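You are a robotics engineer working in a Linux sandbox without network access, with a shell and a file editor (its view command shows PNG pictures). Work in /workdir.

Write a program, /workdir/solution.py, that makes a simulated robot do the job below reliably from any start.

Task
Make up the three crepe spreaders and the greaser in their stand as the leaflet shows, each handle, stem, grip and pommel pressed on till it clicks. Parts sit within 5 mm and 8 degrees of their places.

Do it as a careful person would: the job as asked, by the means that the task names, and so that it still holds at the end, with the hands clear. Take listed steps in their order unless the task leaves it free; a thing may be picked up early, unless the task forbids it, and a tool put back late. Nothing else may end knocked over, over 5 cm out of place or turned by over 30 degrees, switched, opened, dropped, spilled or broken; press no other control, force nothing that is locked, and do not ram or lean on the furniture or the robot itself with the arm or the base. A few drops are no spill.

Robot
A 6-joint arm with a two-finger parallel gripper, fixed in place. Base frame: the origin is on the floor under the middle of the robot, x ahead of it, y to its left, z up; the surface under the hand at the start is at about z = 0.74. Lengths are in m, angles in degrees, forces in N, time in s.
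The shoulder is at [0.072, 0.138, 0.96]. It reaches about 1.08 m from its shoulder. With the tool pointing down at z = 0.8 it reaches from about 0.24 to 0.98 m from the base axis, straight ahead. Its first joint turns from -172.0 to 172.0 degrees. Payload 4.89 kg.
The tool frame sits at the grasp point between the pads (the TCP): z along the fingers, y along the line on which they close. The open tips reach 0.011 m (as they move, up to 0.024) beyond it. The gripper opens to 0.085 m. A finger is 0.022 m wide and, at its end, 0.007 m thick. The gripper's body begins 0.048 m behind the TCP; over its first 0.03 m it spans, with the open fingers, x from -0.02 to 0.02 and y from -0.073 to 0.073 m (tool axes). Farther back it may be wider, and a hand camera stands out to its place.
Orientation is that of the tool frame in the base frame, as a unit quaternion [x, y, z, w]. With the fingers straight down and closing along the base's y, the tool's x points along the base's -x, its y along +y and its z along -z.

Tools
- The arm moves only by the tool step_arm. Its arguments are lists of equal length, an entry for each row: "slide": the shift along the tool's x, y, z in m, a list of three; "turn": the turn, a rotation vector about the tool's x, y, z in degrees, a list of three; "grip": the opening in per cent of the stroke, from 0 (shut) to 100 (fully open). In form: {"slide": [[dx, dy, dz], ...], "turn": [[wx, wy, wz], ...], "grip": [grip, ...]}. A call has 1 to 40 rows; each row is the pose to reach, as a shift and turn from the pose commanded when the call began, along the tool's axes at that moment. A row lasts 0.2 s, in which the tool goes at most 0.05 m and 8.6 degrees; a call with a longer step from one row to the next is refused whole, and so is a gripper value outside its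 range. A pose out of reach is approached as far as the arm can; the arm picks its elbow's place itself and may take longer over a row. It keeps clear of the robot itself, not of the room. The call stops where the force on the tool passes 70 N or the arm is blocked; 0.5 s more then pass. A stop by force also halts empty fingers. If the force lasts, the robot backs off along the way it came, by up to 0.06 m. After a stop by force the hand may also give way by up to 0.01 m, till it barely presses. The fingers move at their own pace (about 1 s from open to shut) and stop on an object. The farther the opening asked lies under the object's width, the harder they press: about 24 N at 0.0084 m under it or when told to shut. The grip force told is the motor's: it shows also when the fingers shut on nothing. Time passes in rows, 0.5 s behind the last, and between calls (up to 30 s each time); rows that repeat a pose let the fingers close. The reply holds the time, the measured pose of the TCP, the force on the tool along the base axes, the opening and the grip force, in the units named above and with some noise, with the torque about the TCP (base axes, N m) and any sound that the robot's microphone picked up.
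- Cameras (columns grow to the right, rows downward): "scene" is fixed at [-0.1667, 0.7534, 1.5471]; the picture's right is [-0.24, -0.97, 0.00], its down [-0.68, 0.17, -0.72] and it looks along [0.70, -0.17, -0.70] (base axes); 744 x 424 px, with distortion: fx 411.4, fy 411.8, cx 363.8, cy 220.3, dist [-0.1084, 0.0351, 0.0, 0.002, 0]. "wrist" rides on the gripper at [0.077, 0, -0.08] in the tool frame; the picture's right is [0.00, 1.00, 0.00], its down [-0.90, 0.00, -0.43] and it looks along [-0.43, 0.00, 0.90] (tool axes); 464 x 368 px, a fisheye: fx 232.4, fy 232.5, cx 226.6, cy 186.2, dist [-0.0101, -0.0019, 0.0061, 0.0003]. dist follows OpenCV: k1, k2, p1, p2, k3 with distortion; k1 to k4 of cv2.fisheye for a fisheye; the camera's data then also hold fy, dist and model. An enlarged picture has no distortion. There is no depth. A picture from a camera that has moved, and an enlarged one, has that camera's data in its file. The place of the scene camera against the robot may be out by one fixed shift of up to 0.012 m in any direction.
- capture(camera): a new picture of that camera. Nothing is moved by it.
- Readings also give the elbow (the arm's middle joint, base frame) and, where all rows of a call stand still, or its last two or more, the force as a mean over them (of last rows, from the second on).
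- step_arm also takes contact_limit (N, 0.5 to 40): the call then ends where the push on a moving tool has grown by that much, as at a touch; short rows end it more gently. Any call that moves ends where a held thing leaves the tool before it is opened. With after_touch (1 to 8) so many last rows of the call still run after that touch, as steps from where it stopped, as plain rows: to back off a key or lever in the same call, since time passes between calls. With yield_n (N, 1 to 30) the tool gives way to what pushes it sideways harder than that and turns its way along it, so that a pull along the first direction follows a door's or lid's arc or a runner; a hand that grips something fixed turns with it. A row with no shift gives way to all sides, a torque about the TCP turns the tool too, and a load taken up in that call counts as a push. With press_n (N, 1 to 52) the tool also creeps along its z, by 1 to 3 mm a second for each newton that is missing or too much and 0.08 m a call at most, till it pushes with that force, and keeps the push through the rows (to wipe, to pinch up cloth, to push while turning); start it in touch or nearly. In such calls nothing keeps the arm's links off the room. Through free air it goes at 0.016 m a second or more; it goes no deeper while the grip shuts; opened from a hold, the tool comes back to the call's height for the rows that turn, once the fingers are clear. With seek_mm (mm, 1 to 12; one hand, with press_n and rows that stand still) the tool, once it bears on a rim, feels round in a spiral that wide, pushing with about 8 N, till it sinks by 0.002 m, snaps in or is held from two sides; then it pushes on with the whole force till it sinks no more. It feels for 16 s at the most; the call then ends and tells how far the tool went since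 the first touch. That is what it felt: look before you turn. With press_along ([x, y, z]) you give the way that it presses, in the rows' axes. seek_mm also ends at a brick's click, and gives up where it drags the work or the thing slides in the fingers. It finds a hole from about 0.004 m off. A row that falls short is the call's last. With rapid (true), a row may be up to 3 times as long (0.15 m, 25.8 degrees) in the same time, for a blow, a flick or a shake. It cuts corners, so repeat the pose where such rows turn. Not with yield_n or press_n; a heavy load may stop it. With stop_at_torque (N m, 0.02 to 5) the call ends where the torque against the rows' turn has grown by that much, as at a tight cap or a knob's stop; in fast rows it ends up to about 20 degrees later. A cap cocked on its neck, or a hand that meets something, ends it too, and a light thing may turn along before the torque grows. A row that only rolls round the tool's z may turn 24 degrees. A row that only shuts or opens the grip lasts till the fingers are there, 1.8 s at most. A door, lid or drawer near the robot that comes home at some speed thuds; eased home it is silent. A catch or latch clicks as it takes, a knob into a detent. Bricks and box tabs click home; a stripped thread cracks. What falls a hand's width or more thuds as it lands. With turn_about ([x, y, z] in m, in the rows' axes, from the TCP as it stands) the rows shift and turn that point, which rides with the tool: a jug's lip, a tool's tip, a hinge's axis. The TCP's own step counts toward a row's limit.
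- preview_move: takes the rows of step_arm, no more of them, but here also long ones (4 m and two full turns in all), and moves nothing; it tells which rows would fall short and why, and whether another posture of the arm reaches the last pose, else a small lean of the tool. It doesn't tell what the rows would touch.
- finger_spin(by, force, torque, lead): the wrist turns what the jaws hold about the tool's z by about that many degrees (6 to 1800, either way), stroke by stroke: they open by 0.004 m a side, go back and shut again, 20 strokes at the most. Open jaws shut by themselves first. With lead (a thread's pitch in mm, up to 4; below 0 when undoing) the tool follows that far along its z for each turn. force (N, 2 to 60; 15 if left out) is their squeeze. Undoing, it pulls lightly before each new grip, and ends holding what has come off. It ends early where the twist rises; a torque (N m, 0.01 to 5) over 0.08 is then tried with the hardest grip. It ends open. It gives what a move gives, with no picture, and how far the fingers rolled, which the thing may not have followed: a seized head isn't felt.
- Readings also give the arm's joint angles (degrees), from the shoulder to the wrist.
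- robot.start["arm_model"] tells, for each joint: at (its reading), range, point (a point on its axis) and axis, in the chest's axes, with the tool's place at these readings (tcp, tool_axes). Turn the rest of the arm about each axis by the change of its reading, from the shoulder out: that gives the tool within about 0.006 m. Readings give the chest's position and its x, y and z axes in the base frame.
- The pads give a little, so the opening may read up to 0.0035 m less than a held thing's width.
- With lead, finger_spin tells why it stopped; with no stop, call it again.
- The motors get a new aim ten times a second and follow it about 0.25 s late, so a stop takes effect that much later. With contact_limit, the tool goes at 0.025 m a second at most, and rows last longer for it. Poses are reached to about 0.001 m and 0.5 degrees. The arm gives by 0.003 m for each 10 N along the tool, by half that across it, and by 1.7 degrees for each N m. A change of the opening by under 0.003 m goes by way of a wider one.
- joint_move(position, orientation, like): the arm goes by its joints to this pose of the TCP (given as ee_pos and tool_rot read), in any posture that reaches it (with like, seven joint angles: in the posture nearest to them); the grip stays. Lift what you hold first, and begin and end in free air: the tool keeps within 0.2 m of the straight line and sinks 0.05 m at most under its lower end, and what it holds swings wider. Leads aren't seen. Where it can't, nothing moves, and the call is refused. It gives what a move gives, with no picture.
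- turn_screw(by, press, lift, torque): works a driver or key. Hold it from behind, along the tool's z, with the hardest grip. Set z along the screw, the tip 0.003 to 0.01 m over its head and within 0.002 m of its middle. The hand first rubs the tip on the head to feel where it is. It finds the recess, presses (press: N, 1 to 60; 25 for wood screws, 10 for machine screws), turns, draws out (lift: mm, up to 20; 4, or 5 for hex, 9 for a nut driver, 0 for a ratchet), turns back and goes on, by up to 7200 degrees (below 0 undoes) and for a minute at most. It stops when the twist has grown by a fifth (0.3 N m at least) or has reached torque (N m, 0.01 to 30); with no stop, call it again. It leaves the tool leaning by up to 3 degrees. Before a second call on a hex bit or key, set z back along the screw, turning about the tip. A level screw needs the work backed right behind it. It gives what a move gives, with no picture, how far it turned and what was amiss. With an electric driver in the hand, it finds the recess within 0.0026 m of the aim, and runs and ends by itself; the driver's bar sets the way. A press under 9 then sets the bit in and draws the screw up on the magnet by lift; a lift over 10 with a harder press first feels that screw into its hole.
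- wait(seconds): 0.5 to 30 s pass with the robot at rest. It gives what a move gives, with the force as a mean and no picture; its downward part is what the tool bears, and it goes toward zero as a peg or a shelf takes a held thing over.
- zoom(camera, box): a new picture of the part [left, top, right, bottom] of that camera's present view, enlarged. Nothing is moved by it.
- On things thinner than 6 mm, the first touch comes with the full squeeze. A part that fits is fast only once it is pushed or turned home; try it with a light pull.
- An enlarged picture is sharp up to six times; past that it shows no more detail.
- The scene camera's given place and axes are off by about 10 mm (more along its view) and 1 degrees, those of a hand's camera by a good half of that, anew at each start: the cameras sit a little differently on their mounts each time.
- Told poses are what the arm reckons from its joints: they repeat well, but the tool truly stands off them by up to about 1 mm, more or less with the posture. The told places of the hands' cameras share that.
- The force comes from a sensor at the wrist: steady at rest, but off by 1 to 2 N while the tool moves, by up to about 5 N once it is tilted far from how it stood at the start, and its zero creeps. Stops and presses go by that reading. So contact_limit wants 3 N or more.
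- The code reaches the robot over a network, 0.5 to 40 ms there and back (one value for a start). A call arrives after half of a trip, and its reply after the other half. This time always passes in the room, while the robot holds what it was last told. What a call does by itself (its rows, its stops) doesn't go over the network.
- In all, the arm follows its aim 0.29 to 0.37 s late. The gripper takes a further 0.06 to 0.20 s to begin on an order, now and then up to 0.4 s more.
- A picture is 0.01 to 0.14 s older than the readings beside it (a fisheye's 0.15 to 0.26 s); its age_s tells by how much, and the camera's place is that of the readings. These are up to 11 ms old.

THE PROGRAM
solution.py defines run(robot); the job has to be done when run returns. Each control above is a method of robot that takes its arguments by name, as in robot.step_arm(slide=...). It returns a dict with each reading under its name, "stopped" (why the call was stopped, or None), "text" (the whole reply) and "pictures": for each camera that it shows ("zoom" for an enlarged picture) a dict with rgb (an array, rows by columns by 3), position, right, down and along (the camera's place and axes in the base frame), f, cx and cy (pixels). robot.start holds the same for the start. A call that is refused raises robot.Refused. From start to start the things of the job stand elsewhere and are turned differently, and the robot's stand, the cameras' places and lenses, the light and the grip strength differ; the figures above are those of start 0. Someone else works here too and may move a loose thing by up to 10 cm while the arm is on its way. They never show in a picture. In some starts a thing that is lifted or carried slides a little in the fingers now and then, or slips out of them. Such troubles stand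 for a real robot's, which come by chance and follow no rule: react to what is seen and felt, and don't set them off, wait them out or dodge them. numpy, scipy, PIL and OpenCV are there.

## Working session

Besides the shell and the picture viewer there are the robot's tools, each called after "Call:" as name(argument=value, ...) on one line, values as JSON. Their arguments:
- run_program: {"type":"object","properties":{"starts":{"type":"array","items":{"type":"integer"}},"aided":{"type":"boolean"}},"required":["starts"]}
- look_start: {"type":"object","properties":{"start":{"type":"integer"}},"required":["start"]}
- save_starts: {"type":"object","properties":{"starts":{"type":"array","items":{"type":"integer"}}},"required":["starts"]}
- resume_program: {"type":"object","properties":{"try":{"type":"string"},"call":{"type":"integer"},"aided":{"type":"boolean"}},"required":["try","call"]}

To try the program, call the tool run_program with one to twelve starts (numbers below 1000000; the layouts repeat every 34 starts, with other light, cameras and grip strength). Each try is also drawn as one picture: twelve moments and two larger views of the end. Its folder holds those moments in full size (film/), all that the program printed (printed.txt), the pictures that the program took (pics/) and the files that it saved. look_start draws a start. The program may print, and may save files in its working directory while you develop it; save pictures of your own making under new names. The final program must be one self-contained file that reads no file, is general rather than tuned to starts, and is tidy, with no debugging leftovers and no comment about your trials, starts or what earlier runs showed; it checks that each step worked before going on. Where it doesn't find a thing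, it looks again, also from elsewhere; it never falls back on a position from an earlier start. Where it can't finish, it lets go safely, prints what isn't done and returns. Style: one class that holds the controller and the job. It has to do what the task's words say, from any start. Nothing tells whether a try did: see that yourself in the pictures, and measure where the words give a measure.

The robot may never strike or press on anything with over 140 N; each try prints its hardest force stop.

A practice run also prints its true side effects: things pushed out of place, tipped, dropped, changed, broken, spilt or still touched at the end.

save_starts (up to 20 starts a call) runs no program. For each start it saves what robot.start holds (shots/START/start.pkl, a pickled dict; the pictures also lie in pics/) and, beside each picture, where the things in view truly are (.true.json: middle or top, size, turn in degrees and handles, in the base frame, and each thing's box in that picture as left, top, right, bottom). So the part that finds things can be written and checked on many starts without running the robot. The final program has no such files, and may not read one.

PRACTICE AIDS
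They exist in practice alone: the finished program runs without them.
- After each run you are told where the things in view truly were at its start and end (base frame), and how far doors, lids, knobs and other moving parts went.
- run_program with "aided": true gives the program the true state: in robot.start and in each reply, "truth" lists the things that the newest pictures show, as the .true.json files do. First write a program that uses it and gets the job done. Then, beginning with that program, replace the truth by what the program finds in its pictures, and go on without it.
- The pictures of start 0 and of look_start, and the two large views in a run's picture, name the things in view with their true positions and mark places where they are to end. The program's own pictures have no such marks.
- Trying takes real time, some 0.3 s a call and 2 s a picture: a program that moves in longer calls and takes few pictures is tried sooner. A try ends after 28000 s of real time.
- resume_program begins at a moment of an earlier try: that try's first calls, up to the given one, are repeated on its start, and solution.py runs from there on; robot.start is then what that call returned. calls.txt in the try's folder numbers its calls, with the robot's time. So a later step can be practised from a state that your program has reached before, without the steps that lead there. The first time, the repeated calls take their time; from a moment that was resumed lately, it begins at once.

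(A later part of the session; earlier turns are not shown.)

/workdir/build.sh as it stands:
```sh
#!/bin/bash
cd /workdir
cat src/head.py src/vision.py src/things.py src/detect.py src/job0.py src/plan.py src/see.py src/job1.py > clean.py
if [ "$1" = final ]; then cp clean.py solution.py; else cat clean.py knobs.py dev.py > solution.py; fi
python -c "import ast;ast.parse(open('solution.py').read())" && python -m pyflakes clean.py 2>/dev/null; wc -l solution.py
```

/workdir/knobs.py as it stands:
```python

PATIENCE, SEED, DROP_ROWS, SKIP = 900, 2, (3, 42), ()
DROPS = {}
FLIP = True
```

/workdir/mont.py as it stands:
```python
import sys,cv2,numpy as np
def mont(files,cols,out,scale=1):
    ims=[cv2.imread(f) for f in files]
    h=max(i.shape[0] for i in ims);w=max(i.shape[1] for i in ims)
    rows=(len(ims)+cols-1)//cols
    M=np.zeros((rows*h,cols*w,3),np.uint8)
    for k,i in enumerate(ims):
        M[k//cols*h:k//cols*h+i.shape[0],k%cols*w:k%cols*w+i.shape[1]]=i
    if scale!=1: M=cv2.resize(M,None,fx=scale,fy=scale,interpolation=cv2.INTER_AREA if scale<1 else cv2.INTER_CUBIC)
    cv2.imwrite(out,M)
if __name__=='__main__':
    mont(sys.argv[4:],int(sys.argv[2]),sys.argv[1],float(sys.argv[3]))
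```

```bash
cd /workdir && cat src/job1.py
```

```text
    # ------------------------------------------------------------ picking and placing

    def free_spots(self, part):
        """Some places on the table where there is room to set a part down, the nearest first."""
        middle = self.azimuth(self.stand.T[:3, 3])
        span, others = np.ptp(part.cloud) / 2 + 0.04, self.solids({part.name: None})
        spots = [self.spot(middle + side, far) for side in range(-50, 51, 5) for far in np.arange(0.45, 0.86, 0.05)]
        spots = [spot for spot in spots if self.open_table(spot, span) == 1 and gap_to(others, spot[None], span) > 0.01]
        chosen = []
        for spot in sorted(spots, key=lambda spot: np.linalg.norm(spot - part.T[:3, 3])):
            if all(np.linalg.norm(spot - other) > 0.09 for other in chosen):
                chosen.append(spot)
        return chosen[:8]

    def rests_for(self, part):
        """Poses at which a part can be left for a while, each with what it then stands in."""
        yield from ((on, T) for on, T in self.seats_for(part) if on is self.rack)
        for R, spot in product(part.rests, self.free_spots(part)):
            for heading in (0,) if part.round and abs(R[2, 2]) > 0.99 else (180, 0, 90, -90, 135, -135, 45, -45):
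                yield None, resting(part, turn(UP, self.azimuth(spot) + heading) @ R, spot)

    def choose_move(self, part):
        """How to take a part to its seat; or, where no one grasp serves, to a rest on the way there; or None."""
        seat, self.stances = self.seat_of(part), {}
        # The lean of a ball in the fingers is hard to see, so it is gripped squarely if it can be.
        awkward = AWKWARD / 2 if part.kind == 'pommel' else AWKWARD
        for daring, limit, onward in ((0.0, awkward, True), (0.002, awkward, True), (0.002, np.inf, True),
                                      (0.002, np.inf, False), (0.006, np.inf, False)):
            plan = self.plan_move(part, part.T, seat, daring, limit)
            if plan:
                return plan, None
            for on, T in self.rests_for(part):
                plan = self.plan_move(part, part.T, T, daring)
                if plan and (self.plan_move(part, T, seat, daring, limit) if onward else apart(part.T, T)[0] > 0.05):
                    return plan, (on, T)
        return None, None

    def pick(self, part, plan):
        """Grips a part as planned and lifts it; tells whether it is held."""
        if not self.travel(raised(plan.pick, HOVER), plan.opening):
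            return False
        believed = part.T
        self.notice(self.look(carry(part.T, part.middle), 0.13))
        if part.T is None:
            return False
        if not (self.measure(part, reach=0.002, lean=5) if part.on else self.measure(part)):
            self.forget(part.on if part.on is self.rack else part)
            return False
        if self.turns_out_upended(part):
            return False
        pose = part.T @ np.linalg.inv(believed) @ plan.pick
        way = np.stack([raised(pose, rise) for rise in np.linspace(0, HOVER, 5)])
        gap = self.room(way, hand_balls(plan.opening, tip_reach(plan.width)), self.solids(), False).min()
        if apart(plan.pick, pose)[0] > 0.015 or gap < -plan.daring - 0.002:
            return False
        self.settle(raised(pose, HOVER), 0.0015)
        self.slide(pose, 0.005, contact_limit=5)
        if apart(self.T, pose)[0] < 0.004:
            self.settle(pose, 0.0007)
            self.fingers(0.0)
            if LEAST_SPAN * plan.width < self.width < plan.width + 0.003:
                self.held, self.hold, self.span, part.on = part, np.linalg.inv(self.T) @ part.T, plan.width, None
                self.slide(raised(self.T, HOVER), 0.01, rest=1)
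                return True
            self.fingers(plan.opening)
        self.slide(raised(pose, HOVER), 0.01)
        self.forget(part.on if part.on is self.rack else part)
        return False

    def gauge_hold(self):
        """Sees how the part sits in the fingers now; tells whether that could be seen."""
        part, T = self.held, self.T @ self.hold
        view = self.look(carry(T, part.cloud), 0.015)
        pads = self.T @ frame([0, 0, tip_reach(self.span) - PAD_DEPTH])
        model = squashed(part, self.hold, self.width)
        best = NS(share=0.0)
        for reach, swing, drop in ((0.002, 1, 0), (0.005, 4, 0), (0.005, 4, 0.008), (0.005, 4, -0.008),
                                   (0.012, 12, 0), (0.006, 6, 0.016), (0.006, 6, -0.016)):
            result = fit([(view, self.blends(part))], model, raised(T, -drop), [reach, 0.0005, reach, 0.5, swing, 0.5],
                         reach, about=pads)
            if result.count > 30 and 1 - result.share < 0.6 * (1 - best.share):
                best = result
            if best.share > 0.9:
                break
        if best.share < 0.65:
            return False
        self.hold, part.T = np.linalg.inv(self.T) @ best.T, best.T
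        return True

    def put_pose(self, goal, daring):
        """The tool pose that brings the held part to a goal, or None."""
        solids = self.solids() + solids_of(self.held, goal)
        return self.stance(self.held, goal, np.linalg.inv(self.hold), self.span, solids, daring)[0]

    def aim(self, near, goal):
        """The tool pose close to near that brings the held part exactly to the goal."""
        spin = yaw_of(np.linalg.inv(goal) @ near @ self.hold)
        spin = spin if self.held.round else 180 * round(spin / 180)
        return goal @ frame(R=turn(UP, spin)) @ np.linalg.inv(self.hold)

    def viewpoints(self, put):
        """Poses over the seat from which both the held part and the place where it goes in show well, best first."""
        part = self.held
        mouth = carry(self.seat_of(part), mouth_of(part))
        lens = self.lens @ self.mount
        view = NS(T=lens, f=200, centre=np.array([220, 220]), dist=None, rgb=np.zeros((440, 440)))
        clear = 1 - paint(view, hand_clouds(self.span) + clouds_of(part, self.hold), 2)
        ends = project(view, carry(self.hold, UP * [[0], [0.01], [0.03], [part.height + 0.005]]))
        ahead, aside = np.cross(put[:3, 1], UP), put[:3, 1]
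        shifts = np.array([ahead * a + aside * b + UP * (part.depth + c) for a in (0, -0.02, 0.02, -0.04, 0.04)
                           for b in (0, -0.03, 0.03) for c in (0.02, 0.035, 0.05)])
        poses = np.stack([frame(shift) @ put for shift in shifts])
        cost = np.linalg.norm(shifts - shifts[0], axis=1) * 5
        for k, pose in enumerate(poses):
            view.T = pose @ lens
            cost[k] -= sample(clear, project(view, mouth)).mean()
            if part.kind == 'handle':
                cost[k] += sample(paint(view, self.blends(part), 9), ends).mean()
            if part.kind == 'grip':
                cost[k] += sample(paint(view, self.blends(part.base), 3), project(view, mouth)).mean()
        balls, solids = self.balls(), self.solids()
        halfway = np.stack([frame(shift * [0.5, 0.5, 1]) @ put for shift in shifts])
        gap = np.min([self.room(way, balls, solids) for way in (poses, halfway)]
                     + [self.room(raised(poses, rise), balls, solids, False) for rise in (0.03, 0.06)], 0)
        order = np.argsort(cost + np.maximum(0.015 - gap, 0) * 50)
        return [*poses[order[gap[order] > 0.004][:3]], raised(put, HOVER)]

    def release(self, T, on, wide=False):
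        """Lets go of the held part, which stands at T in the thing on, and lifts the hand."""
        part = self.held
        self.fingers(self.span + FINGER_GAP)
        if wide:
            gap = self.room(self.T[None], hand_balls(STROKE, tip_reach(STROKE)), self.solids(), False)[0]
            self.fingers(np.clip(STROKE + 2 * gap, self.opening, STROKE))
        self.held, part.T, part.on = None, T, on
        self.slide(raised(self.T, HOVER), 0.01, rest=1)

    def insert(self, part):
        """Takes the held part to its seat and works it in; tells whether it is in."""
        unseen, play = 0, (0.002, 0.0012, 0.7) if part.kind == 'bar' else (0.003, 0.002, 0)
        for ahead, aside, spin in np.multiply(PROBES, play):
            put = self.put_pose(self.seat_of(part), 0.003)
            if put is None or not any(self.travel(pose) for pose in self.viewpoints(put)):
                return False
            unseen += not self.gauge_hold()
            if unseen > 3 or (unseen and self.width > self.span + 0.002):
                return False
            self.measure_base(part)
            goal = self.aim(put, self.seat_of(part))
            if apart(put, goal)[0] > 0.012:
                continue
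            shift = np.cross(put[:3, 1], UP) * ahead + put[:3, 1] * aside
            goal = nudged(goal, np.r_[shift, UP * np.radians(spin)], goal[:3, 3])
            self.slide(raised(goal, self.T[2, 3] - goal[2, 3]), 0.015)
            self.settle(raised(goal, part.depth + 0.009))
            if self.press(part, goal):
                return True
            self.slide(raised(goal, part.depth + 0.02), 0.005)
        return False

    def measure_base(self, part):
        """Sees where the thing is that a part goes into or onto; failing that, where the stand is."""
        base = part.base
        mouth = carry(self.seat_of(part), mouth_of(part))
        if base.kind == 'handle':
            view = self.look(carry(base.T, UP * [[base.height], [base.height - 0.05]]), 0.02)
            seen = self.measure(base, view, 0.001, lean=1)
        else:
            seen = base is not self.stand and self.measure(base.base if base.kind == 'stem' else base, reach=0.002)
        mouth[:, 2] = self.table_z + STAND_TOP
        return seen or any(self.measure(self.stand, self.look(mouth, margin), 0.003) for margin in (0.06, 0.2))

    def press(self, part, goal):
        """Lowers the held part into its seat and pushes ever harder till it clicks; tells whether it has gone in."""
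        clicks, shorts = self.clicks, []
        for force in (4, 9, 22) if part.clicks else (4, 4):
            stopped = not self.slide(raised(goal, -0.002 - force / 2500), 0.0015, contact_limit=force)
            shorts.append(self.T[2, 3] - goal[2, 3])
            part.home = self.clicks > clicks and shorts[-1] < 0.004
            if self.clicks > clicks or (not part.clicks and shorts[-1] < 0.003):
                return True
            # A part that has entered sinks as the push grows; one that bears on a rim does not.
            if force == 9 and not (stopped and shorts[0] - shorts[1] > 0.0025):
                return self.sticks(part)
        return part.clicks or shorts[-1] < part.depth / 2

    def sticks(self, part):
        """Lifts the held part a little to see whether its base comes along; if so, sets both down again."""
        root, start = part.base, self.T
        while root.base is not self.stand:
            root = root.base
        self.settle(raised(start, 0.009), 0.001)
        view = self.look(carry(root.T, root.cloud), 0.02)
        still, lifted = (self.examine(view, root, raised(root.T, rise), 0.001, rise=0.001) for rise in (0, 0.007))
        if lifted.share < still.share + 0.15:
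            return False
        self.slide(raised(start, -0.004), 0.0015, contact_limit=9)
        return True

    def push(self, part, force):
        """Presses on the top of a part in its seat with the shut fingers; tells whether it is down."""
        seat, clicks = self.seat_of(part), self.clicks
        high = max(part.T[2, 3] - seat[2, 3], 0.006) + 0.012
        solids = self.solids({part.name: seat})
        for tilt in sorted(TILTS[abs(TILTS) < 65], key=abs):
            tips = frame(UP * part.height, tool_axes(0, tilt)) @ frame([-np.sign(tilt) * PAD_HALF, 0, -tip_reach(0)])
            pose, _ = self.stance(part, seat, raised(tips, 0.006), 0.0, solids)
            if pose is not None and self.travel(raised(pose, HOVER), 0.0):
                break
        else:
            return False
        pose = raised(pose, -0.006)
        self.settle(raised(pose, high), 0.0006)
        self.slide(raised(pose, -0.005), 0.0015, contact_limit=4)
        proud = self.T[2, 3] - pose[2, 3]
        self.slide(raised(pose, -0.004 - force / 2500), 0.0015, contact_limit=force)
        self.slide(raised(pose, HOVER), 0.01, rest=1)
        return self.clicks > clicks or abs(proud) < 0.002

    def sits(self, part):
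        """Sees whether a part that does not click is down in its seat."""
        seat = self.seat_of(part)
        if not self.measure(part, reach=0.002, rise=0.003, lean=3):
            return False
        if np.linalg.norm(seat[:3, 3] - part.T[:3, 3]) > 0.004 or lean_of(part.T) > 3:
            return False
        part.T = frame([*part.T[:2, 3], seat[2, 3]], turn(UP, yaw_of(part.T)))
        return True

    def confirm(self, part):
        """Checks that a part in its seat is home, and pushes it home if it is not."""
        if part.clicks:
            part.home = part.home or self.push(part, 36)
            part.T = self.seat_of(part)
        else:
            part.home = self.sits(part) or (self.push(part, 6) and self.sits(part))
        if not part.home:
            self.forget(part, 2)
        elif self.turns_out_upended(part):
            part.home = False
        return part.home

    def set_down(self, on, goal):
        """Sets the held part down on the table or in the rack; tells whether it did."""
        part, put = self.held, self.put_pose(goal, 0.007)
        if put is None or not self.travel(raised(put, HOVER)):
            return False
        seen = self.gauge_hold()
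        if on is not None:
            goal = np.linalg.inv(on.T) @ goal
            self.measure(on, reach=0.002)
            goal = on.T @ goal
        put = self.aim(put, goal)
        self.settle(raised(put, 0.01 if on is None else 0.035), 0.0007)
        self.slide(raised(put, -0.004), 0.0015, contact_limit=4)
        if self.T[2, 3] > put[2, 3] + 0.008:
            self.slide(raised(put, HOVER), 0.01)
            return False
        # A part that does not show between the pads may be caught farther up in the hand.
        self.release(put @ self.hold, on, wide=on is None and not seen)
        # It may tip or roll as it is let go.
        self.forget(part, 2)
        return True

    def put_aside(self):
        """Frees the hand of a part that it cannot seat as it holds it."""
        part = self.held
        as_held = [(None, resting(part, (self.T @ self.hold)[:3, :3], spot)) for spot in self.free_spots(part)]
        for on, T in [*self.rests_for(part), *as_held]:
            if self.set_down(on, T):
                return
        raise RuntimeError('there is no place to set a part down')

    def ways_out(self, part):
        """Shifts that a part is free to make along what it lies on: first those after which it can be gripped."""
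        load, bottom = balls_of(part), carry(part.T, part.cloud)[:, 2].min()
        centres, radii = carry(part.T, load[:, :3]), load[:, 3]
        walls = [(T, half, radius) for T, half, radius in self.solids({part.name: None})
                 if T[2, 3] + abs(T[2, :3]) @ half > bottom + 0.005]
        least = min(gap_to(walls, centres, radii), 0) - 0.003
        axis, ways = part.T[:3, 2 if part.round else 0], []
        headings = [yaw_of(self.stand.T) + angle for angle in range(0, 360, 90)]
        headings += [np.degrees(np.arctan2(axis[1], axis[0])) + angle for angle in range(0, 360, 30)]
        for far, (rank, heading) in product(np.arange(0.03, 0.27, 0.03), enumerate(headings)):
            shift = turn(UP, heading)[:, 0] * far
            path = centres + np.linspace(0, 1, 16)[:, None, None] * shift
            first, last = np.linalg.norm((path[[0, -1]].mean(1) - self.arm.pivot)[:, :2], axis=1)
            in_reach = last < max(first, EASY_REACH) and self.open_table(path[-1].mean(0), 0.2) > 0.4
            if in_reach and gap_to(walls, path, radii).min() > least:
                clear = min(np.median(gap_to(walls, path[-1, :, None], radii[:, None])), 0.025)
                ways.append((far - 12 * clear + 0.05 * (rank not in (4, 10)), shift))
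        return [shift for _, shift in sorted(ways, key=lambda way: way[0])]

    def plan_shove(self, part, shift):
        """The poses between which the shut fingers can push a part by a shift, or None."""
        cloud, middle = carry(part.T, part.cloud), carry(part.T, part.middle)
        balls, solids, others = hand_balls(0, tip_reach(0)), self.solids(), self.solids({part.name: None})
        way = shift / np.linalg.norm(shift)
        behind = middle + way * ((cloud - middle) @ way).min()
        behind[2] = max(middle[2] - 0.008, cloud[:, 2].min() + 0.004)
        heading = np.degrees(np.arctan2(way[1], way[0]))
        strokes = []
        leans = [*turn(Y, [0, -15, 15, -30, 30, -45, -60]), *turn(X, [20, -20, 35, -35])]
        for run_up, lean, side, off in product((0.02, 0.035), leans, (90, -90, 0, 180, 45, -45), (0, 0.008, -0.008)):
            start = frame(behind - way * run_up + np.cross(UP, way) * off, tool_axes(heading + side) @ lean)
            start = raised(start @ frame([0, 0, -tip_reach(0)]), abs(start[2, :2]) @ [0.013, 0.008])
            strokes.append([start, frame(shift + way * 0.012) @ start])
        strokes = np.array(strokes)
        for share, rise in [*product([0], np.linspace(0, HOVER, 5)), *product(np.linspace(1, 0.1, 10), [0])]:
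            if len(strokes):
                poses = raised(strokes[:, 0] + share * (strokes[:, 1] - strokes[:, 0]), rise)
                strokes = strokes[self.room(poses, balls, others if share else solids) > 0]
        return strokes[0] if len(strokes) else None

    def shove(self, part):
        """Pushes a part that is hemmed in into the open with the shut fingers; tells whether there was a way to."""
        ways = self.ways_out(part)
        for choosy, shift in product((True, False), ways):
            stroke = self.plan_shove(part, shift)
            if stroke is None or (choosy and not self.plan_move(part, frame(shift) @ part.T, None, 0.0)):
                continue
            if self.travel(raised(stroke[0], HOVER), 0.0):
                if self.slide(stroke[0], 0.005, contact_limit=4):
                    self.slide(stroke[1], 0.003, contact_limit=6)
                    self.slide(stroke[0], 0.005, contact_limit=6)
                self.slide(raised(self.T, HOVER), 0.01)
                self.forget(part, 2)
                return True
        return False

    def fetch(self, part):
        """Picks a part up and takes it to its seat, or to a rest from which it can be seated."""
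        plan, rest = self.choose_move(part)
        if part.on is None and (plan is None or plan.daring > 0.002 or part.misses > 1) and self.shove(part):
            part.misses = 0
        elif plan is None:
            self.forget(part)
        elif not self.pick(part, plan):
            part.misses += 1
        else:
            part.misses = 0
            self.gauge_hold()
            if rest is not None:
                self.set_down(*rest)
            elif self.insert(part):
                self.release(self.seat_of(part), part.base)
            if self.held is not None:
                self.put_aside()

    def install(self, part):
        """Brings a part home, whatever happens to it on the way."""
        for _ in range(14):
            try:
                self.search(part)
                if part.on is part.base and self.confirm(part):
                    return
                self.search(part)
                self.fetch(part)
            except InterruptedError as slip:
                print(slip)
        raise RuntimeError(f'the {part.name} would not go into its place')

    # ------------------------------------------------------------ the job

    def explore(self):
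        self.find_stand()
        self.find_leaflet()
        self.unexplored[0][1][2] = 0.2
        self.calibrate()
        self.survey(self.things)
        self.unexplored = []

    def review(self):
        """Looks over the work from several sides, and forgets the parts that are plainly not in their places."""
        centre = carry(self.stand.T, UP * 0.08)
        fills = {part.name: [] for part in self.parts}
        for turned in (70, -70, 0):
            if self.face(centre, 0.45, self.azimuth(centre) + turned + np.array([0, 20, -20]), (48, 36)):
                view = self.look([carry(part.T, part.middle) for part in self.parts], 0.04)
                self.measure(self.stand, view)
                for part in self.parts:
                    look = self.examine(view, part, part.T, 0.005)
                    if look.share > 0.6 and look.count > 20:
                        fills[part.name].append(1.0)
                    elif look.shown > 0.4:
                        fills[part.name].append(look.fill)
        for part in self.parts[::-1]:
            if max(fills[part.name], default=1) < 0.15 and not any(other.on is part for other in self.parts):
                self.forget(part)

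    def withdraw(self):
        """Lowers and lets go of anything that is still held, and takes the hand well away from the work."""
        if self.held is not None:
            self.held = None
            self.slide(raised(self.T, self.table_z - self.T[2, 3]), 0.005, contact_limit=4)
            self.fingers(self.span + FINGER_GAP)
            self.slide(raised(self.T, HOVER), 0.01)
        point = self.spot(self.azimuth(self.T[:3, 3]), 0.55)
        self.face(point, 0.55, [self.azimuth(point)], (15, 25))

    def assemble(self):
        self.explore()
        for _ in range(3):
            for part in self.parts:
                if not part.home:
                    self.install(part)
            self.review()
            if all(part.home for part in self.parts):
                return

    def run(self):
        for stage in (self.assemble, self.withdraw):
            try:
                stage()
            except Exception as trouble:
                print(f'Stopped: {trouble}.')
        undone = [part.name for part in self.parts if not part.home]
        if undone:
            print(f'Not in place: {", ".join(undone)}.')
        elif self.clicks < sum(part.clicks for part in self.parts):
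            print('All parts are pressed down in their places, but not every one was heard to click.')
        else:
            print('The spreaders and the greaser are made up.')


def run(robot):
    Job(robot).run()
```

```bash
cd /workdir && ./build.sh final && diff clean.py solution.py && grep -n "truth\|open(\|pickle" solution.py
```

```text
1905 solution.py
```

Call:
run_program(starts=[20,21,22,23,24,25,26], aided=false)

```text
start 20: the program ran to its end; ended at 252 s after 109 calls; force stops 1, the hardest at 106 N; side effects: none; picture: runs/023_start20/film.png
truly, at the start (base frame, m): spreader stand middle [0.533, 0.618, 0.756], turned -46.0 degrees; short spreader bar middle [0.293, 0.833, 0.76], turned -110.0 degrees; medium spreader bar middle [0.29, 0.571, 0.76], turned -45.0 degrees; long spreader bar middle [0.175, 0.549, 0.76], turned -59.0 degrees; felt puck middle [0.526, 0.347, 0.754], turned 168.0 degrees; short spreader handle middle [0.717, 0.341, 0.81], turned -34.0 degrees; red grip middle [0.816, 0.474, 0.757], turned -127.0 degrees; medium spreader handle middle [0.621, 0.406, 0.822], turned -34.0 degrees; green grip middle [0.84, 0.254, 0.757], turned -20.0 degrees; long spreader handle middle [0.669, 0.373, 0.835], turned -34.0 degrees; blue grip middle [0.48, 0.409, 0.757], turned -72.0 degrees; greaser stem middle [0.769, 0.307, 0.797], turned -34.0 degrees; black pommel middle [0.609, 0.205, 0.756], turned -22.0 degrees; drilled block middle [0.695, 0.356, 0.758], turned -34.0 degrees
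truly, at the end (base frame, m): spreader stand middle [0.533, 0.618, 0.756], turned -46.0 degrees; short spreader bar middle [0.293, 0.833, 0.76], turned -110.0 degrees; medium spreader bar middle [0.291, 0.571, 0.76], turned -45.0 degrees; long spreader bar middle [0.195, 0.612, 0.749], turned 84.0 degrees; felt puck middle [0.526, 0.347, 0.754], turned 168.0 degrees; short spreader handle middle [0.717, 0.341, 0.81], turned -34.0 degrees; red grip middle [0.816, 0.474, 0.757], turned -127.0 degrees; medium spreader handle middle [0.621, 0.406, 0.822], turned -34.0 degrees; green grip middle [0.84, 0.254, 0.757], turned -20.0 degrees; long spreader handle middle [0.669, 0.373, 0.835], turned -34.0 degrees; blue grip middle [0.48, 0.409, 0.757], turned -72.0 degrees; greaser stem middle [0.769, 0.307, 0.797], turned -34.0 degrees; black pommel middle [0.609, 0.205, 0.756], turned -22.0 degrees
The long bar slipped out of the fingers.
Stopped: the arm ran into something that it had not seen.
Not in place: long bar, medium bar, short bar, long handle, medium handle, short handle, blue grip, green grip, red grip, felt puck, greaser stem, black pommel.

start 21: the program ran to its end; ended at 600 s after 341 calls; force stops 0; side effects: none; picture: runs/023_start21/film.png
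truly, at the start (base frame, m): spreader stand middle [0.548, 0.567, 0.756], turned -42.0 degrees; short spreader bar middle [0.369, 0.682, 0.76], turned -64.0 degrees; medium spreader bar middle [0.406, 0.385, 0.76], turned -140.0 degrees; long spreader bar middle [0.327, 0.847, 0.76], turned 119.0 degrees; felt puck middle [0.732, 0.174, 0.754], turned 3.0 degrees; short spreader handle middle [0.856, 0.435, 0.81], turned -13.0 degrees; red grip middle [0.809, 0.117, 0.757], turned 16.0 degrees; medium spreader handle middle [0.743, 0.461, 0.822], turned -13.0 degrees; green grip middle [0.551, 0.282, 0.757], turned -116.0 degrees; long spreader handle middle [0.8, 0.448, 0.835], turned -13.0 degrees; blue grip middle [0.939, 0.274, 0.757], turned -17.0 degrees; greaser stem middle [0.917, 0.421, 0.797], turned -13.0 degrees; black pommel middle [0.647, 0.285, 0.756], turned 147.0 degrees
truly, at the end (base frame, m): spreader stand middle [0.548, 0.567, 0.756], turned -42.0 degrees; short spreader bar middle [0.468, 0.647, 0.774], turned -42.0 degrees; medium spreader bar middle [0.518, 0.601, 0.774], turned -42.0 degrees; long spreader bar middle [0.568, 0.556, 0.774], turned 138.0 degrees; felt puck middle [0.624, 0.506, 0.775], turned 14.0 degrees; short spreader handle middle [0.468, 0.647, 0.842], turned -12.0 degrees; red grip middle [0.468, 0.647, 0.895], turned 19.0 degrees; medium spreader handle middle [0.518, 0.601, 0.854], turned -21.0 degrees; green grip middle [0.518, 0.601, 0.92], turned -127.0 degrees; long spreader handle middle [0.568, 0.556, 0.867], turned 2.0 degrees; blue grip middle [0.568, 0.556, 0.945], turned 17.0 degrees; greaser stem middle [0.624, 0.506, 0.81], turned 40.0 degrees; black pommel middle [0.624, 0.506, 0.848], turned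 136.0 degrees
The spreaders and the greaser are made up.

start 22: the program ran to its end; ended at 562 s after 318 calls; force stops 0; side effects: none; picture: runs/023_start22/film.png
truly, at the start (base frame, m): spreader stand middle [0.603, 0.6, 0.756], turned 135.0 degrees; short spreader bar middle [0.249, 0.721, 0.76], turned -12.0 degrees; medium spreader bar middle [0.291, 0.549, 0.76], turned -28.0 degrees; long spreader bar middle [0.44, 0.784, 0.76], turned 136.0 degrees; felt puck middle [0.458, 0.464, 0.754], turned 134.0 degrees; short spreader handle middle [0.814, 0.332, 0.81], turned -45.0 degrees; red grip middle [0.748, 0.176, 0.757], turned 90.0 degrees; medium spreader handle middle [0.732, 0.414, 0.822], turned -45.0 degrees; green grip middle [0.621, 0.365, 0.757], turned 57.0 degrees; long spreader handle middle [0.773, 0.373, 0.835], turned -45.0 degrees; blue grip middle [0.486, 0.395, 0.757], turned -62.0 degrees; greaser stem middle [0.857, 0.288, 0.797], turned -45.0 degrees; black pommel middle [0.878, 0.429, 0.756], turned -162.0 degrees
truly, at the end (base frame, m): spreader stand middle [0.603, 0.6, 0.756], turned 135.0 degrees; short spreader bar middle [0.678, 0.517, 0.774], turned -45.0 degrees; medium spreader bar middle [0.631, 0.564, 0.774], turned -45.0 degrees; long spreader bar middle [0.584, 0.612, 0.774], turned 135.0 degrees; felt puck middle [0.528, 0.665, 0.775], turned 105.0 degrees; short spreader handle middle [0.678, 0.517, 0.842], turned -52.0 degrees; red grip middle [0.679, 0.517, 0.895], turned 89.0 degrees; medium spreader handle middle [0.631, 0.564, 0.854], turned -53.0 degrees; green grip middle [0.631, 0.564, 0.92], turned 34.0 degrees; long spreader handle middle [0.584, 0.612, 0.867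], turned -23.0 degrees; blue grip middle [0.584, 0.612, 0.945], turned -85.0 degrees; greaser stem middle [0.528, 0.665, 0.81], turned 30.0 degrees; black pommel middle [0.528, 0.665, 0.848], turned -170.0 degrees
The spreaders and the greaser are made up.

start 23: the program ran to its end; ended at 554 s after 314 calls; force stops 0; side effects: none; picture: runs/023_start23/film.png
truly, at the start (base frame, m): spreader stand middle [0.501, 0.515, 0.756], turned -45.0 degrees; short spreader bar middle [0.205, 0.655, 0.76], turned 76.0 degrees; medium spreader bar middle [0.425, 0.724, 0.76], turned -53.0 degrees; long spreader bar middle [0.277, 0.867, 0.76], turned 152.0 degrees; felt puck middle [0.786, 0.556, 0.754], turned -69.0 degrees; short spreader handle middle [0.777, 0.336, 0.81], turned -62.0 degrees; red grip middle [0.603, 0.265, 0.757], turned -35.0 degrees; medium spreader handle middle [0.723, 0.439, 0.822], turned -62.0 degrees; green grip middle [0.643, 0.196, 0.757], turned 156.0 degrees; long spreader handle middle [0.75, 0.387, 0.835], turned -62.0 degrees; blue grip middle [0.643, 0.641, 0.757], turned 40.0 degrees; greaser stem middle [0.806, 0.281, 0.797], turned -62.0 degrees; black pommel middle [0.669, 0.577, 0.756], turned -120.0 degrees
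truly, at the end (base frame, m): spreader stand middle [0.501, 0.515, 0.756], turned -45.0 degrees; short spreader bar middle [0.426, 0.598, 0.774], turned 135.0 degrees; medium spreader bar middle [0.473, 0.551, 0.774], turned -45.0 degrees; long spreader bar middle [0.521, 0.504, 0.774], turned 135.0 degrees; felt puck middle [0.575, 0.451, 0.775], turned -93.0 degrees; short spreader handle middle [0.426, 0.598, 0.842], turned -60.0 degrees; red grip middle [0.426, 0.598, 0.895], turned 40.0 degrees; medium spreader handle middle [0.473, 0.551, 0.854], turned -67.0 degrees; green grip middle [0.473, 0.551, 0.92], turned 149.0 degrees; long spreader handle middle [0.521, 0.504, 0.867], turned -44.0 degrees; blue grip middle [0.521, 0.504, 0.945], turned 18.0 degrees; greaser stem middle [0.575, 0.451, 0.81], turned -75.0 degrees; black pommel middle [0.575, 0.451, 0.848], turned -143.0 degrees
The spreaders and the greaser are made up.

start 24: the program ran to its end; ended at 650 s after 335 calls; force stops 0; side effects: none; picture: runs/023_start24/film.png
truly, at the start (base frame, m): spreader stand middle [0.627, 0.622, 0.756], turned -45.0 degrees; short spreader bar middle [0.351, 0.705, 0.76], turned 100.0 degrees; medium spreader bar middle [0.476, 0.844, 0.76], turned 77.0 degrees; long spreader bar middle [0.289, 0.848, 0.76], turned -66.0 degrees; felt puck middle [0.494, 0.518, 0.754], turned 20.0 degrees; short spreader handle middle [0.86, 0.406, 0.81], turned -45.0 degrees; red grip middle [0.925, 0.289, 0.757], turned 162.0 degrees; medium spreader handle middle [0.778, 0.488, 0.822], turned -45.0 degrees; green grip middle [0.866, 0.584, 0.757], turned 77.0 degrees; long spreader handle middle [0.819, 0.447, 0.835], turned -45.0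 degrees; blue grip middle [0.649, 0.345, 0.757], turned 140.0 degrees; greaser stem middle [0.904, 0.362, 0.797], turned -45.0 degrees; black pommel middle [0.705, 0.365, 0.756], turned 177.0 degrees
truly, at the end (base frame, m): spreader stand middle [0.627, 0.622, 0.756], turned -45.0 degrees; short spreader bar middle [0.551, 0.705, 0.774], turned 135.0 degrees; medium spreader bar middle [0.6, 0.658, 0.774], turned 135.0 degrees; long spreader bar middle [0.647, 0.612, 0.774], turned -45.0 degrees; felt puck middle [0.701, 0.558, 0.775], turned 66.0 degrees; short spreader handle middle [0.551, 0.705, 0.842], turned -60.0 degrees; red grip middle [0.551, 0.705, 0.895], turned 152.0 degrees; medium spreader handle middle [0.6, 0.658, 0.855], turned -61.0 degrees; green grip middle [0.6, 0.658, 0.92], turned 70.0 degrees; long spreader handle middle [0.647, 0.612, 0.867], turned -31.0 degrees; blue grip middle [0.647, 0.612, 0.945], turned 151.0 degrees; greaser stem middle [0.701, 0.558, 0.81], turned 15.0 degrees; black pommel middle [0.701, 0.558, 0.848], turned 161.0 degrees
The red grip slipped out of the fingers.
The spreaders and the greaser are made up.

start 25: the program ran to its end; ended at 573 s after 333 calls; force stops 0; side effects: none; picture: runs/023_start25/film.png
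truly, at the start (base frame, m): spreader stand middle [0.625, 0.482, 0.756], turned 168.0 degrees; short spreader bar middle [0.723, 0.816, 0.76], turned 121.0 degrees; medium spreader bar middle [0.721, 0.679, 0.76], turned -100.0 degrees; long spreader bar middle [0.523, 0.714, 0.76], turned -97.0 degrees; felt puck middle [0.617, 0.249, 0.754], turned -30.0 degrees; short spreader handle middle [0.719, 0.148, 0.81], turned -95.0 degrees; red grip middle [0.914, 0.057, 0.757], turned -176.0 degrees; medium spreader handle middle [0.729, 0.264, 0.822], turned -95.0 degrees; green grip middle [0.59, 0.171, 0.757], turned 22.0 degrees; long spreader handle middle [0.724, 0.206, 0.835], turned -95.0 degrees; blue grip middle [0.534, 0.269, 0.757], turned -130.0 degrees; greaser stem middle [0.714, 0.086, 0.797], turned -95.0 degrees; black pommel middle [0.436, 0.243, 0.756], turned 175.0 degrees; drilled block middle [0.721, 0.174, 0.758], turned -95.0 degrees
truly, at the end (base frame, m): spreader stand middle [0.625, 0.482, 0.756], turned 168.0 degrees; short spreader bar middle [0.733, 0.452, 0.774], turned 168.0 degrees; medium spreader bar middle [0.668, 0.466, 0.774], turned -12.0 degrees; long spreader bar middle [0.602, 0.48, 0.774], turned -12.0 degrees; felt puck middle [0.527, 0.496, 0.775], turned -13.0 degrees; short spreader handle middle [0.733, 0.452, 0.842], turned -73.0 degrees; red grip middle [0.733, 0.452, 0.895], turned -142.0 degrees; medium spreader handle middle [0.668, 0.466, 0.854], turned -80.0 degrees; green grip middle [0.668, 0.466, 0.92], turned 41.0 degrees; long spreader handle middle [0.602, 0.48, 0.867], turned -72.0 degrees; blue grip middle [0.602, 0.48, 0.945], turned -112.0 degrees; greaser stem middle [0.527, 0.496, 0.81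], turned -57.0 degrees; black pommel middle [0.527, 0.496, 0.848], turned -167.0 degrees
The spreaders and the greaser are made up.

start 26: the program ran to its end; ended at 549 s after 304 calls; force stops 0; side effects: none; picture: runs/023_start26/film.png
truly, at the start (base frame, m): spreader stand middle [0.463, 0.449, 0.756], turned 62.0 degrees; short spreader bar middle [0.288, 0.805, 0.76], turned 119.0 degrees; medium spreader bar middle [0.349, 0.611, 0.76], turned 145.0 degrees; long spreader bar middle [0.202, 0.647, 0.76], turned 87.0 degrees; felt puck middle [0.532, 0.227, 0.754], turned -69.0 degrees; short spreader handle middle [0.789, 0.335, 0.81], turned -45.0 degrees; red grip middle [0.849, 0.511, 0.757], turned -98.0 degrees; medium spreader handle middle [0.707, 0.417, 0.822], turned -45.0 degrees; green grip middle [0.591, 0.317, 0.757], turned -150.0 degrees; long spreader handle middle [0.748, 0.376, 0.835], turned -45.0 degrees; blue grip middle [0.675, 0.248, 0.757], turned 91.0 degrees; greaser stem middle [0.833, 0.291, 0.797], turned -45.0 degrees; black pommel middle [0.648, 0.188, 0.756], turned 142.0 degrees
truly, at the end (base frame, m): spreader stand middle [0.463, 0.449, 0.756], turned 62.0 degrees; short spreader bar middle [0.406, 0.352, 0.774], turned 62.0 degrees; medium spreader bar middle [0.437, 0.411, 0.774], turned 62.0 degrees; long spreader bar middle [0.468, 0.471, 0.774], turned 62.0 degrees; felt puck middle [0.504, 0.538, 0.775], turned -65.0 degrees; short spreader handle middle [0.406, 0.352, 0.842], turned -28.0 degrees; red grip middle [0.406, 0.352, 0.895], turned -88.0 degrees; medium spreader handle middle [0.437, 0.411, 0.854], turned -36.0 degrees; green grip middle [0.437, 0.411, 0.92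], turned -132.0 degrees; long spreader handle middle [0.468, 0.471, 0.867], turned -20.0 degrees; blue grip middle [0.468, 0.471, 0.945], turned 115.0 degrees; greaser stem middle [0.504, 0.538, 0.81], turned -34.0 degrees; black pommel middle [0.504, 0.538, 0.848], turned 152.0 degrees
The spreaders and the greaser are made up.
```

View /workdir/runs/023_start20/film.png

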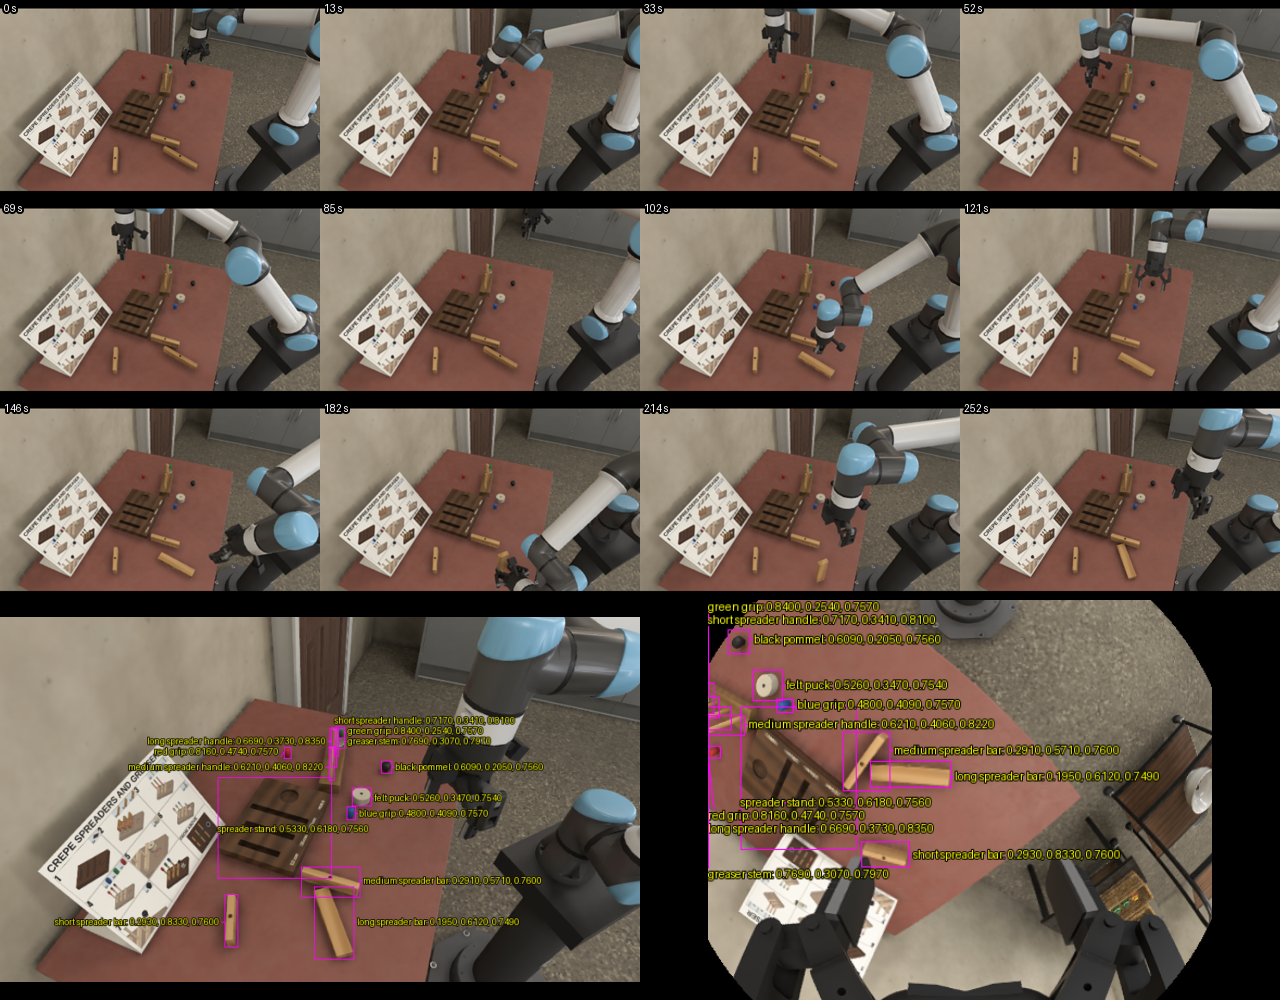

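```bash
cd /workdir && ls runs/023_start20 runs/023_start20/film; tail -n 70 runs/023_start20/calls.txt | cut -c1-260; ls runs/023_start20/pics | tail -n 30; cat dev.py | head -n 150
```

```text
runs/023_start20:
calls.txt
film
film.png
pics
printed.txt
solution.py

runs/023_start20/film:
00_0s.png
01_13s.png
02_33s.png
03_52s.png
04_69s.png
05_85s.png
06_102s.png
07_121s.png
08_146s.png
09_182s.png
10_214s.png
11_252s.png
40 79.0 s step_arm
41 79.0 s zoom
42 84.6 s step_arm
43 84.7 s zoom
44 84.8 s zoom
45 85.0 s zoom
46 85.2 s zoom
47 91.3 s step_arm
48 91.3 s zoom
49 91.5 s zoom
50 94.5 s step_arm
51 95.6 s step_arm
52 96.7 s step_arm
53 97.8 s step_arm
54 98.8 s step_arm
55 100.3 s step_arm
56 102.4 s step_arm
57 111.2 s step_arm
58 115.9 s step_arm
59 115.9 s zoom
60 121.0 s step_arm
61 121.0 s zoom
62 128.1 s step_arm
63 128.1 s zoom
64 130.2 s step_arm
65 131.1 s step_arm
66 132.0 s step_arm
67 133.1 s step_arm
68 134.2 s step_arm
69 135.3 s step_arm
70 136.4 s step_arm
71 137.5 s step_arm
72 138.6 s step_arm
73 145.6 s step_arm
74 145.6 s zoom
75 151.5 s step_arm
76 151.5 s zoom
77 163.2 s step_arm
78 163.2 s zoom
79 163.5 s zoom
80 164.6 s step_arm
81 165.7 s step_arm
82 168.4 s step_arm
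83 170.6 s step_arm
84 172.7 s step_arm
85 172.7 s zoom
86 180.4 s step_arm
87 182.3 s step_arm
88 182.3 s zoom
89 184.1 s step_arm
90 185.2 s step_arm
91 187.8 s step_arm
92 189.1 s step_arm
93 191.1 s step_arm
94 199.9 s step_arm
95 202.2 s step_arm
96 202.2 s zoom
97 207.3 s step_arm
98 207.3 s zoom
99 214.4 s step_arm
100 214.4 s zoom
101 217.1 s step_arm
102 217.1 s zoom
103 224.0 s step_arm
104 224.0 s zoom
105 229.9 s step_arm
106 229.9 s zoom
107 239.2 s step_arm
108 247.9 s step_arm
109 252.4 s step_arm
075_zoom.json
075_zoom.png
078_zoom.json
078_zoom.png
081_zoom.json
081_zoom.png
094_zoom.json
094_zoom.png
096_zoom.json
096_zoom.png
099_zoom.json
099_zoom.png
100_zoom.json
100_zoom.png
107_zoom.json
107_zoom.png
111_zoom.json
111_zoom.png
120_zoom.json
120_zoom.png
122_zoom.json
122_zoom.png
125_zoom.json
125_zoom.png
127_zoom.json
127_zoom.png
129_zoom.json
129_zoom.png
132_zoom.json
132_zoom.png


# ================================================================ DEV ONLY
import time as _time, pickle as _pickle, os as _os, traceback as _tb
np.set_printoptions(precision=2, suppress=True, linewidth=200)
_D = NS(n=0, views=[], job=None, truth={}, t0=_time.time(), fits=0)
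def _pose(T): return f'{np.round(T[:3,3]*1e3,1)} y{yaw_of(T):.1f} l{lean_of(T):.1f}'
_D.file = open('log.txt', 'w', buffering=1); _D.was = {}; _D.rel = None
def _log(*a): print(f'[{getattr(_D,"time",0):.0f}s c{getattr(_D,"calls",0)}]', *a, file=_D.file)
_print = print
def print(*a, **k):
    _print(*a, **k)
    if not k: _log('SAY', *a)
def _watch(self, reply):
    for t in reply.get('truth') or []:
        n = t['name'].replace('spreader ', ''); c = np.array(t['centre'])
        if self.held is not None and self.held.name == n:
            rel = carry(np.linalg.inv(self.T), c)
            if _D.rel is not None and _D.rel[0] == n and np.linalg.norm(rel - _D.rel[1]) > 0.0035: _log('TRUTH SLID', n, (rel - _D.rel[1]) * 1e3); _D.rel = None
            if _D.rel is None or _D.rel[0] != n: _D.rel = (n, rel)
            _D.was.pop(n, None)
        else:
            if _D.rel is not None and _D.rel[0] == n: _D.rel = None; _log('TRUTH LET GO', n, c * 1e3, np.array(t.get('size', 0)) * 1e3)
            if n in _D.was and np.linalg.norm(c - _D.was[n]) > 0.004: _log('TRUTH MOVED', n, _D.was[n] * 1e3, c * 1e3)
            _D.was[n] = c
_note = Job.note
def _note2(self, reply):
    _D.time = reply.get('time', 0)
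    for t in reply.get('truth') or []: _D.truth[t['name'].replace('spreader ', '')] = t
    r = _note(self, reply); _watch(self, reply)
    if reply.get('stopped') or reply.get('heard'):
        _log('   ', _pose(self.T), 'F', reply['wrist_force'], 'w', reply['grip_width'], (reply.get('stopped') or '')[:70], reply.get('heard') or '')
    return r
Job.note = _note2
_view_of = Job.view_of
def _view_of2(self, picture):
    v = _view_of(self, picture); _D.n += 1; v.n = _D.n; v.marks = []
    _flush(); _D.views.append(v)
    _os.makedirs('v', exist_ok=True)
    _pickle.dump(dict(picture={k: x for k, x in picture.items()}, T=self.T, width=self.width, mount=self.mount, table=self.table, table_z=self.table_z,
                      held=self.held and self.held.name, span=self.span, truth=dict(_D.truth), hold=self.hold, things={t.name: (t.T, t.on and t.on.name, t.home) for t in self.things}), open(f'v/{v.n:03d}.pkl', 'wb'))
    return v
Job.view_of = _view_of2
def _flush(keep=3):
    while len(_D.views) > keep:
        v = _D.views.pop(0)
        im = np.ascontiguousarray(v.rgb.astype(np.uint8)[..., ::-1])
        cs, _ = cv2.findContours(v.hand.copy(), cv2.RETR_LIST, cv2.CHAIN_APPROX_NONE); cv2.drawContours(im, cs, -1, (255, 0, 255), 1)
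        for k, (pts, text, share) in enumerate(v.marks[-6:]):
            for u in pts[::2]:
                if abs(u).max() < 2000: cv2.circle(im, (int(round(u[0])), int(round(u[1]))), 0, (0, 255, 0) if share > 0.55 else (0, 0, 255), 2)
            cv2.putText(im, text, (3, 30 + 14 * k), 0, 0.45, (255, 255, 0), 1)
        cv2.putText(im, str(v.n), (3, 14), 0, 0.5, (0, 255, 255), 2)
        cv2.imwrite(f'v/{v.n:03d}.jpg', im)
_fit = fit
def fit(sights, thing, T, slack, reach, floor=-np.inf, about=None):
    r = _fit(sights, thing, T, slack, reach, floor, about)
    v, covers = sights[0]
    if hasattr(v, 'marks') and not getattr(_D, 'quiet', 0):
        e = edges(v, thing, r.T, 0.0007, v.hand | paint(v, covers, 3), floor)
        v.marks.append((project(v, e.points), f'{thing.name} {r.share:.2f}/{r.count}', r.share))
        c = carry(r.T, thing.middle); t = _D.truth.get({'rack': 'drilled block'}.get(thing.name, thing.name))
        _log(f'  v{v.n} fit {thing.name} {r.share:.2f}/{r.count} {_pose(r.T)} d{(c-carry(T,thing.middle))*1e3} a{apart(T,r.T)[1]:.1f}', f'err{(c-t["centre"])*1e3}' if t else '')
    return r
def _wrap(name, show=None):
    f = getattr(Job, name, None)
    if f is None: return
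    def g(self, *a, **k):
        t = _time.process_time(); r = f(self, *a, **k)
        _log(name, *[x.name for x in a if hasattr(x, 'name')], show(self, r, a) if show else (r if isinstance(r, (bool, np.bool_, str)) else ''), f'cpu{_time.process_time()-t:.1f}')
        return r
    setattr(Job, name, g)
_wrap('calibrate', lambda s, r, a: f'{s.mount[:3,3]*1e3} {Rot.from_matrix(s.mount[:3,:3]).as_rotvec(degrees=True)} stand {_pose(s.stand.T)}')
_wrap('survey', lambda s, r, a: '\n' + '\n'.join(f'      {t.name} {t.T is not None and _pose(t.T)}' for t in s.things) if len(a[0]) > 5 else '')
_wrap('choose_move', lambda s, r, a: 'NO GRASP False' if r[0] is None else f'cost {r[0].cost:.1f} w{r[0].width} pick {_pose(r[0].pick)} dare {r[0].daring} ' + (f'REST {r[1][0] and r[1][0].name} {r[1][1][2,:3]}' if r[1] else ''))
_wrap('press', lambda s, r, a: f'{r} off {(s.T[:3,3]-a[1][:3,3])*1e3}')
_wrap('gauge_hold', lambda s, r, a: f'{r} hold {s.hold[:3,3]*1e3} axis {s.hold[:3,2]*57.3}')
for _n in ('measure_base', 'put_aside', 'install', 'find_stand', 'find_leaflet', 'read_rack', 'forget', 'pick', 'place', 'insert', 'set_down', 'confirm', 'push', 'review', 'sticks', 'shove'): _wrap(_n)
_study = Job.study
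def _study2(self, parts, points):
    if not parts: return
    _D.quiet = 1; t0 = _time.process_time(); n = _D.n; _study(self, parts, points); _D.quiet = 0
    _pickle.dump(dict(parts=[p.name for p in parts], points=points, views=list(range(n + 1, _D.n + 1)), found={p.name: p.T for p in parts}), open(f'v/study{n+1:03d}.pk', 'wb'))
    for p in parts:
        t = _D.truth.get(p.name)
        _log('STUDY', f'v{n+1}', p.name, 'none' if p.T is None else f'{carry(p.T, p.middle)*1e3} up {p.T[2,:3]} on {p.on and p.on.name} err {t and (carry(p.T, p.middle) - t["centre"])*1e3}', f'cpu{_time.process_time()-t0:.1f}')
        for v in _D.views if p.T is not None else []:
            if v.n > n: v.marks.append((project(v, outline(v, p, p.T)[0]), p.name, 1))
Job.study = _study2

_explore = Job.explore
def _trace(f):
    def g(*a):
        try: return f(*a)
        except Exception as e:
            if 'patience' in str(e): raise SystemExit
            if type(e) is not RuntimeError: print(_tb.format_exc(limit=-3))
            raise
    return g
for _n in ('explore', 'install', 'review'): setattr(Job, _n, _trace(getattr(Job, _n)))
_install = Job.install
def _install2(self, part):
    _D.mark = _D.time; _D.job = self
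    _D.drop = int(_D.rng.integers(*DROP_ROWS)) if _D.rng.uniform() < DROPS.get(part.kind, 0) else None
    if part.kind in SKIP: return
    _install(self, part); _D.mark = 1e9
Job.install = _install2
_route = Job.route
def _route2(self, goal, opening=None):
    r = _route(self, goal, opening)
    if r is None: _log('NO ROUTE', _pose(self.T), '->', _pose(goal))
    return r
Job.route = _route2
_examine = Job.examine
def _examine2(self, view, thing, *a, **k):
    r = _examine(self, view, thing, *a, **k); print(f'          v{view.n} {thing.name} share {r.share:.2f}/{r.count} fill {r.fill:.2f} shown {r.shown:.2f} hole {r.hole:.2f} good {r.good} up {r.T[2,:3]}', file=_D.file); return r
Job.examine = _examine2
_upended = Job.turns_out_upended
def _upended2(self, part):
    if FLIP and part.kind == 'puck' and not getattr(_D, 'lied', 0):
        _D.lied = 1; part.T = upended(part, part.T); _log('DEV LIE puck upended'); return True
    r = _upended(self, part)
    if part.kind == 'puck': _log('UPENDED?', r, 'now up', part.T[2, :3])
    return r
Job.turns_out_upended = _upended2
class _Spy:
    def __init__(s, r): s.r = r; s.start = r.start; s.Refused = r.Refused
    def __getattr__(s, name):
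        def call(**k):
            if getattr(_D, 'time', 0) - getattr(_D, 'mark', 1e9) > PATIENCE: raise Exception('DEV patience')
            if name == 'step_arm' and getattr(_D, 'drop', None) is not None and _D.job.held is not None and 'contact_limit' not in k:
                n = len(k['grip'])
                if _D.drop < n:
                    m = _D.drop + 2; wide = min(100, 100 * (_D.job.span + 0.012) / STROKE)
                    s.r.step_arm(slide=k['slide'][:m], turn=k['turn'][:m], grip=([0] * _D.drop + [wide] * 2)[:min(m, n)])
                    reply = dict(s.r.step_arm(slide=[[0, 0, 0]], turn=[[0, 0, 0]], grip=[0])); reply['stopped'] = 'DEV DROP'
                    _D.drop = None; _D.calls += 2
                    return reply
                _D.drop -= n
            reply = getattr(s.r, name)(**k); _D.calls = getattr(_D, 'calls', 0) + 1
            for t in reply.get('truth') or []: _D.truth[t['name'].replace('spreader ', '')] = t
            return reply
        return call
_run = run
def run(robot):
    _D.rng = np.random.default_rng(int(robot.start['pictures']['scene']['rgb'].sum()) + SEED)
    try: _run(_Spy(robot))
    except SystemExit: print('DEV patience')
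    except Exception as e: print(_tb.format_exc(limit=-3))
    _flush(0); print('real', round(_time.time() - _D.t0), 'cpu', round(_time.process_time()), 'views', _D.n)
```

```bash
cd /workdir && cat runs/023_start20/printed.txt; python mont.py tmp/m.png 2 0.9 runs/023_start20/film/{08_146s,09_182s,10_214s,11_252s}.png; sed -i 's/FLIP = True/FLIP = False/' knobs.py; ./build.sh; cp clean.py tmp/final_v22.py
```

```text
The long bar slipped out of the fingers.
Stopped: the arm ran into something that it had not seen.
Not in place: long bar, medium bar, short bar, long handle, medium handle, short handle, blue grip, green grip, red grip, felt puck, greaser stem, black pommel.
2059 solution.py
```

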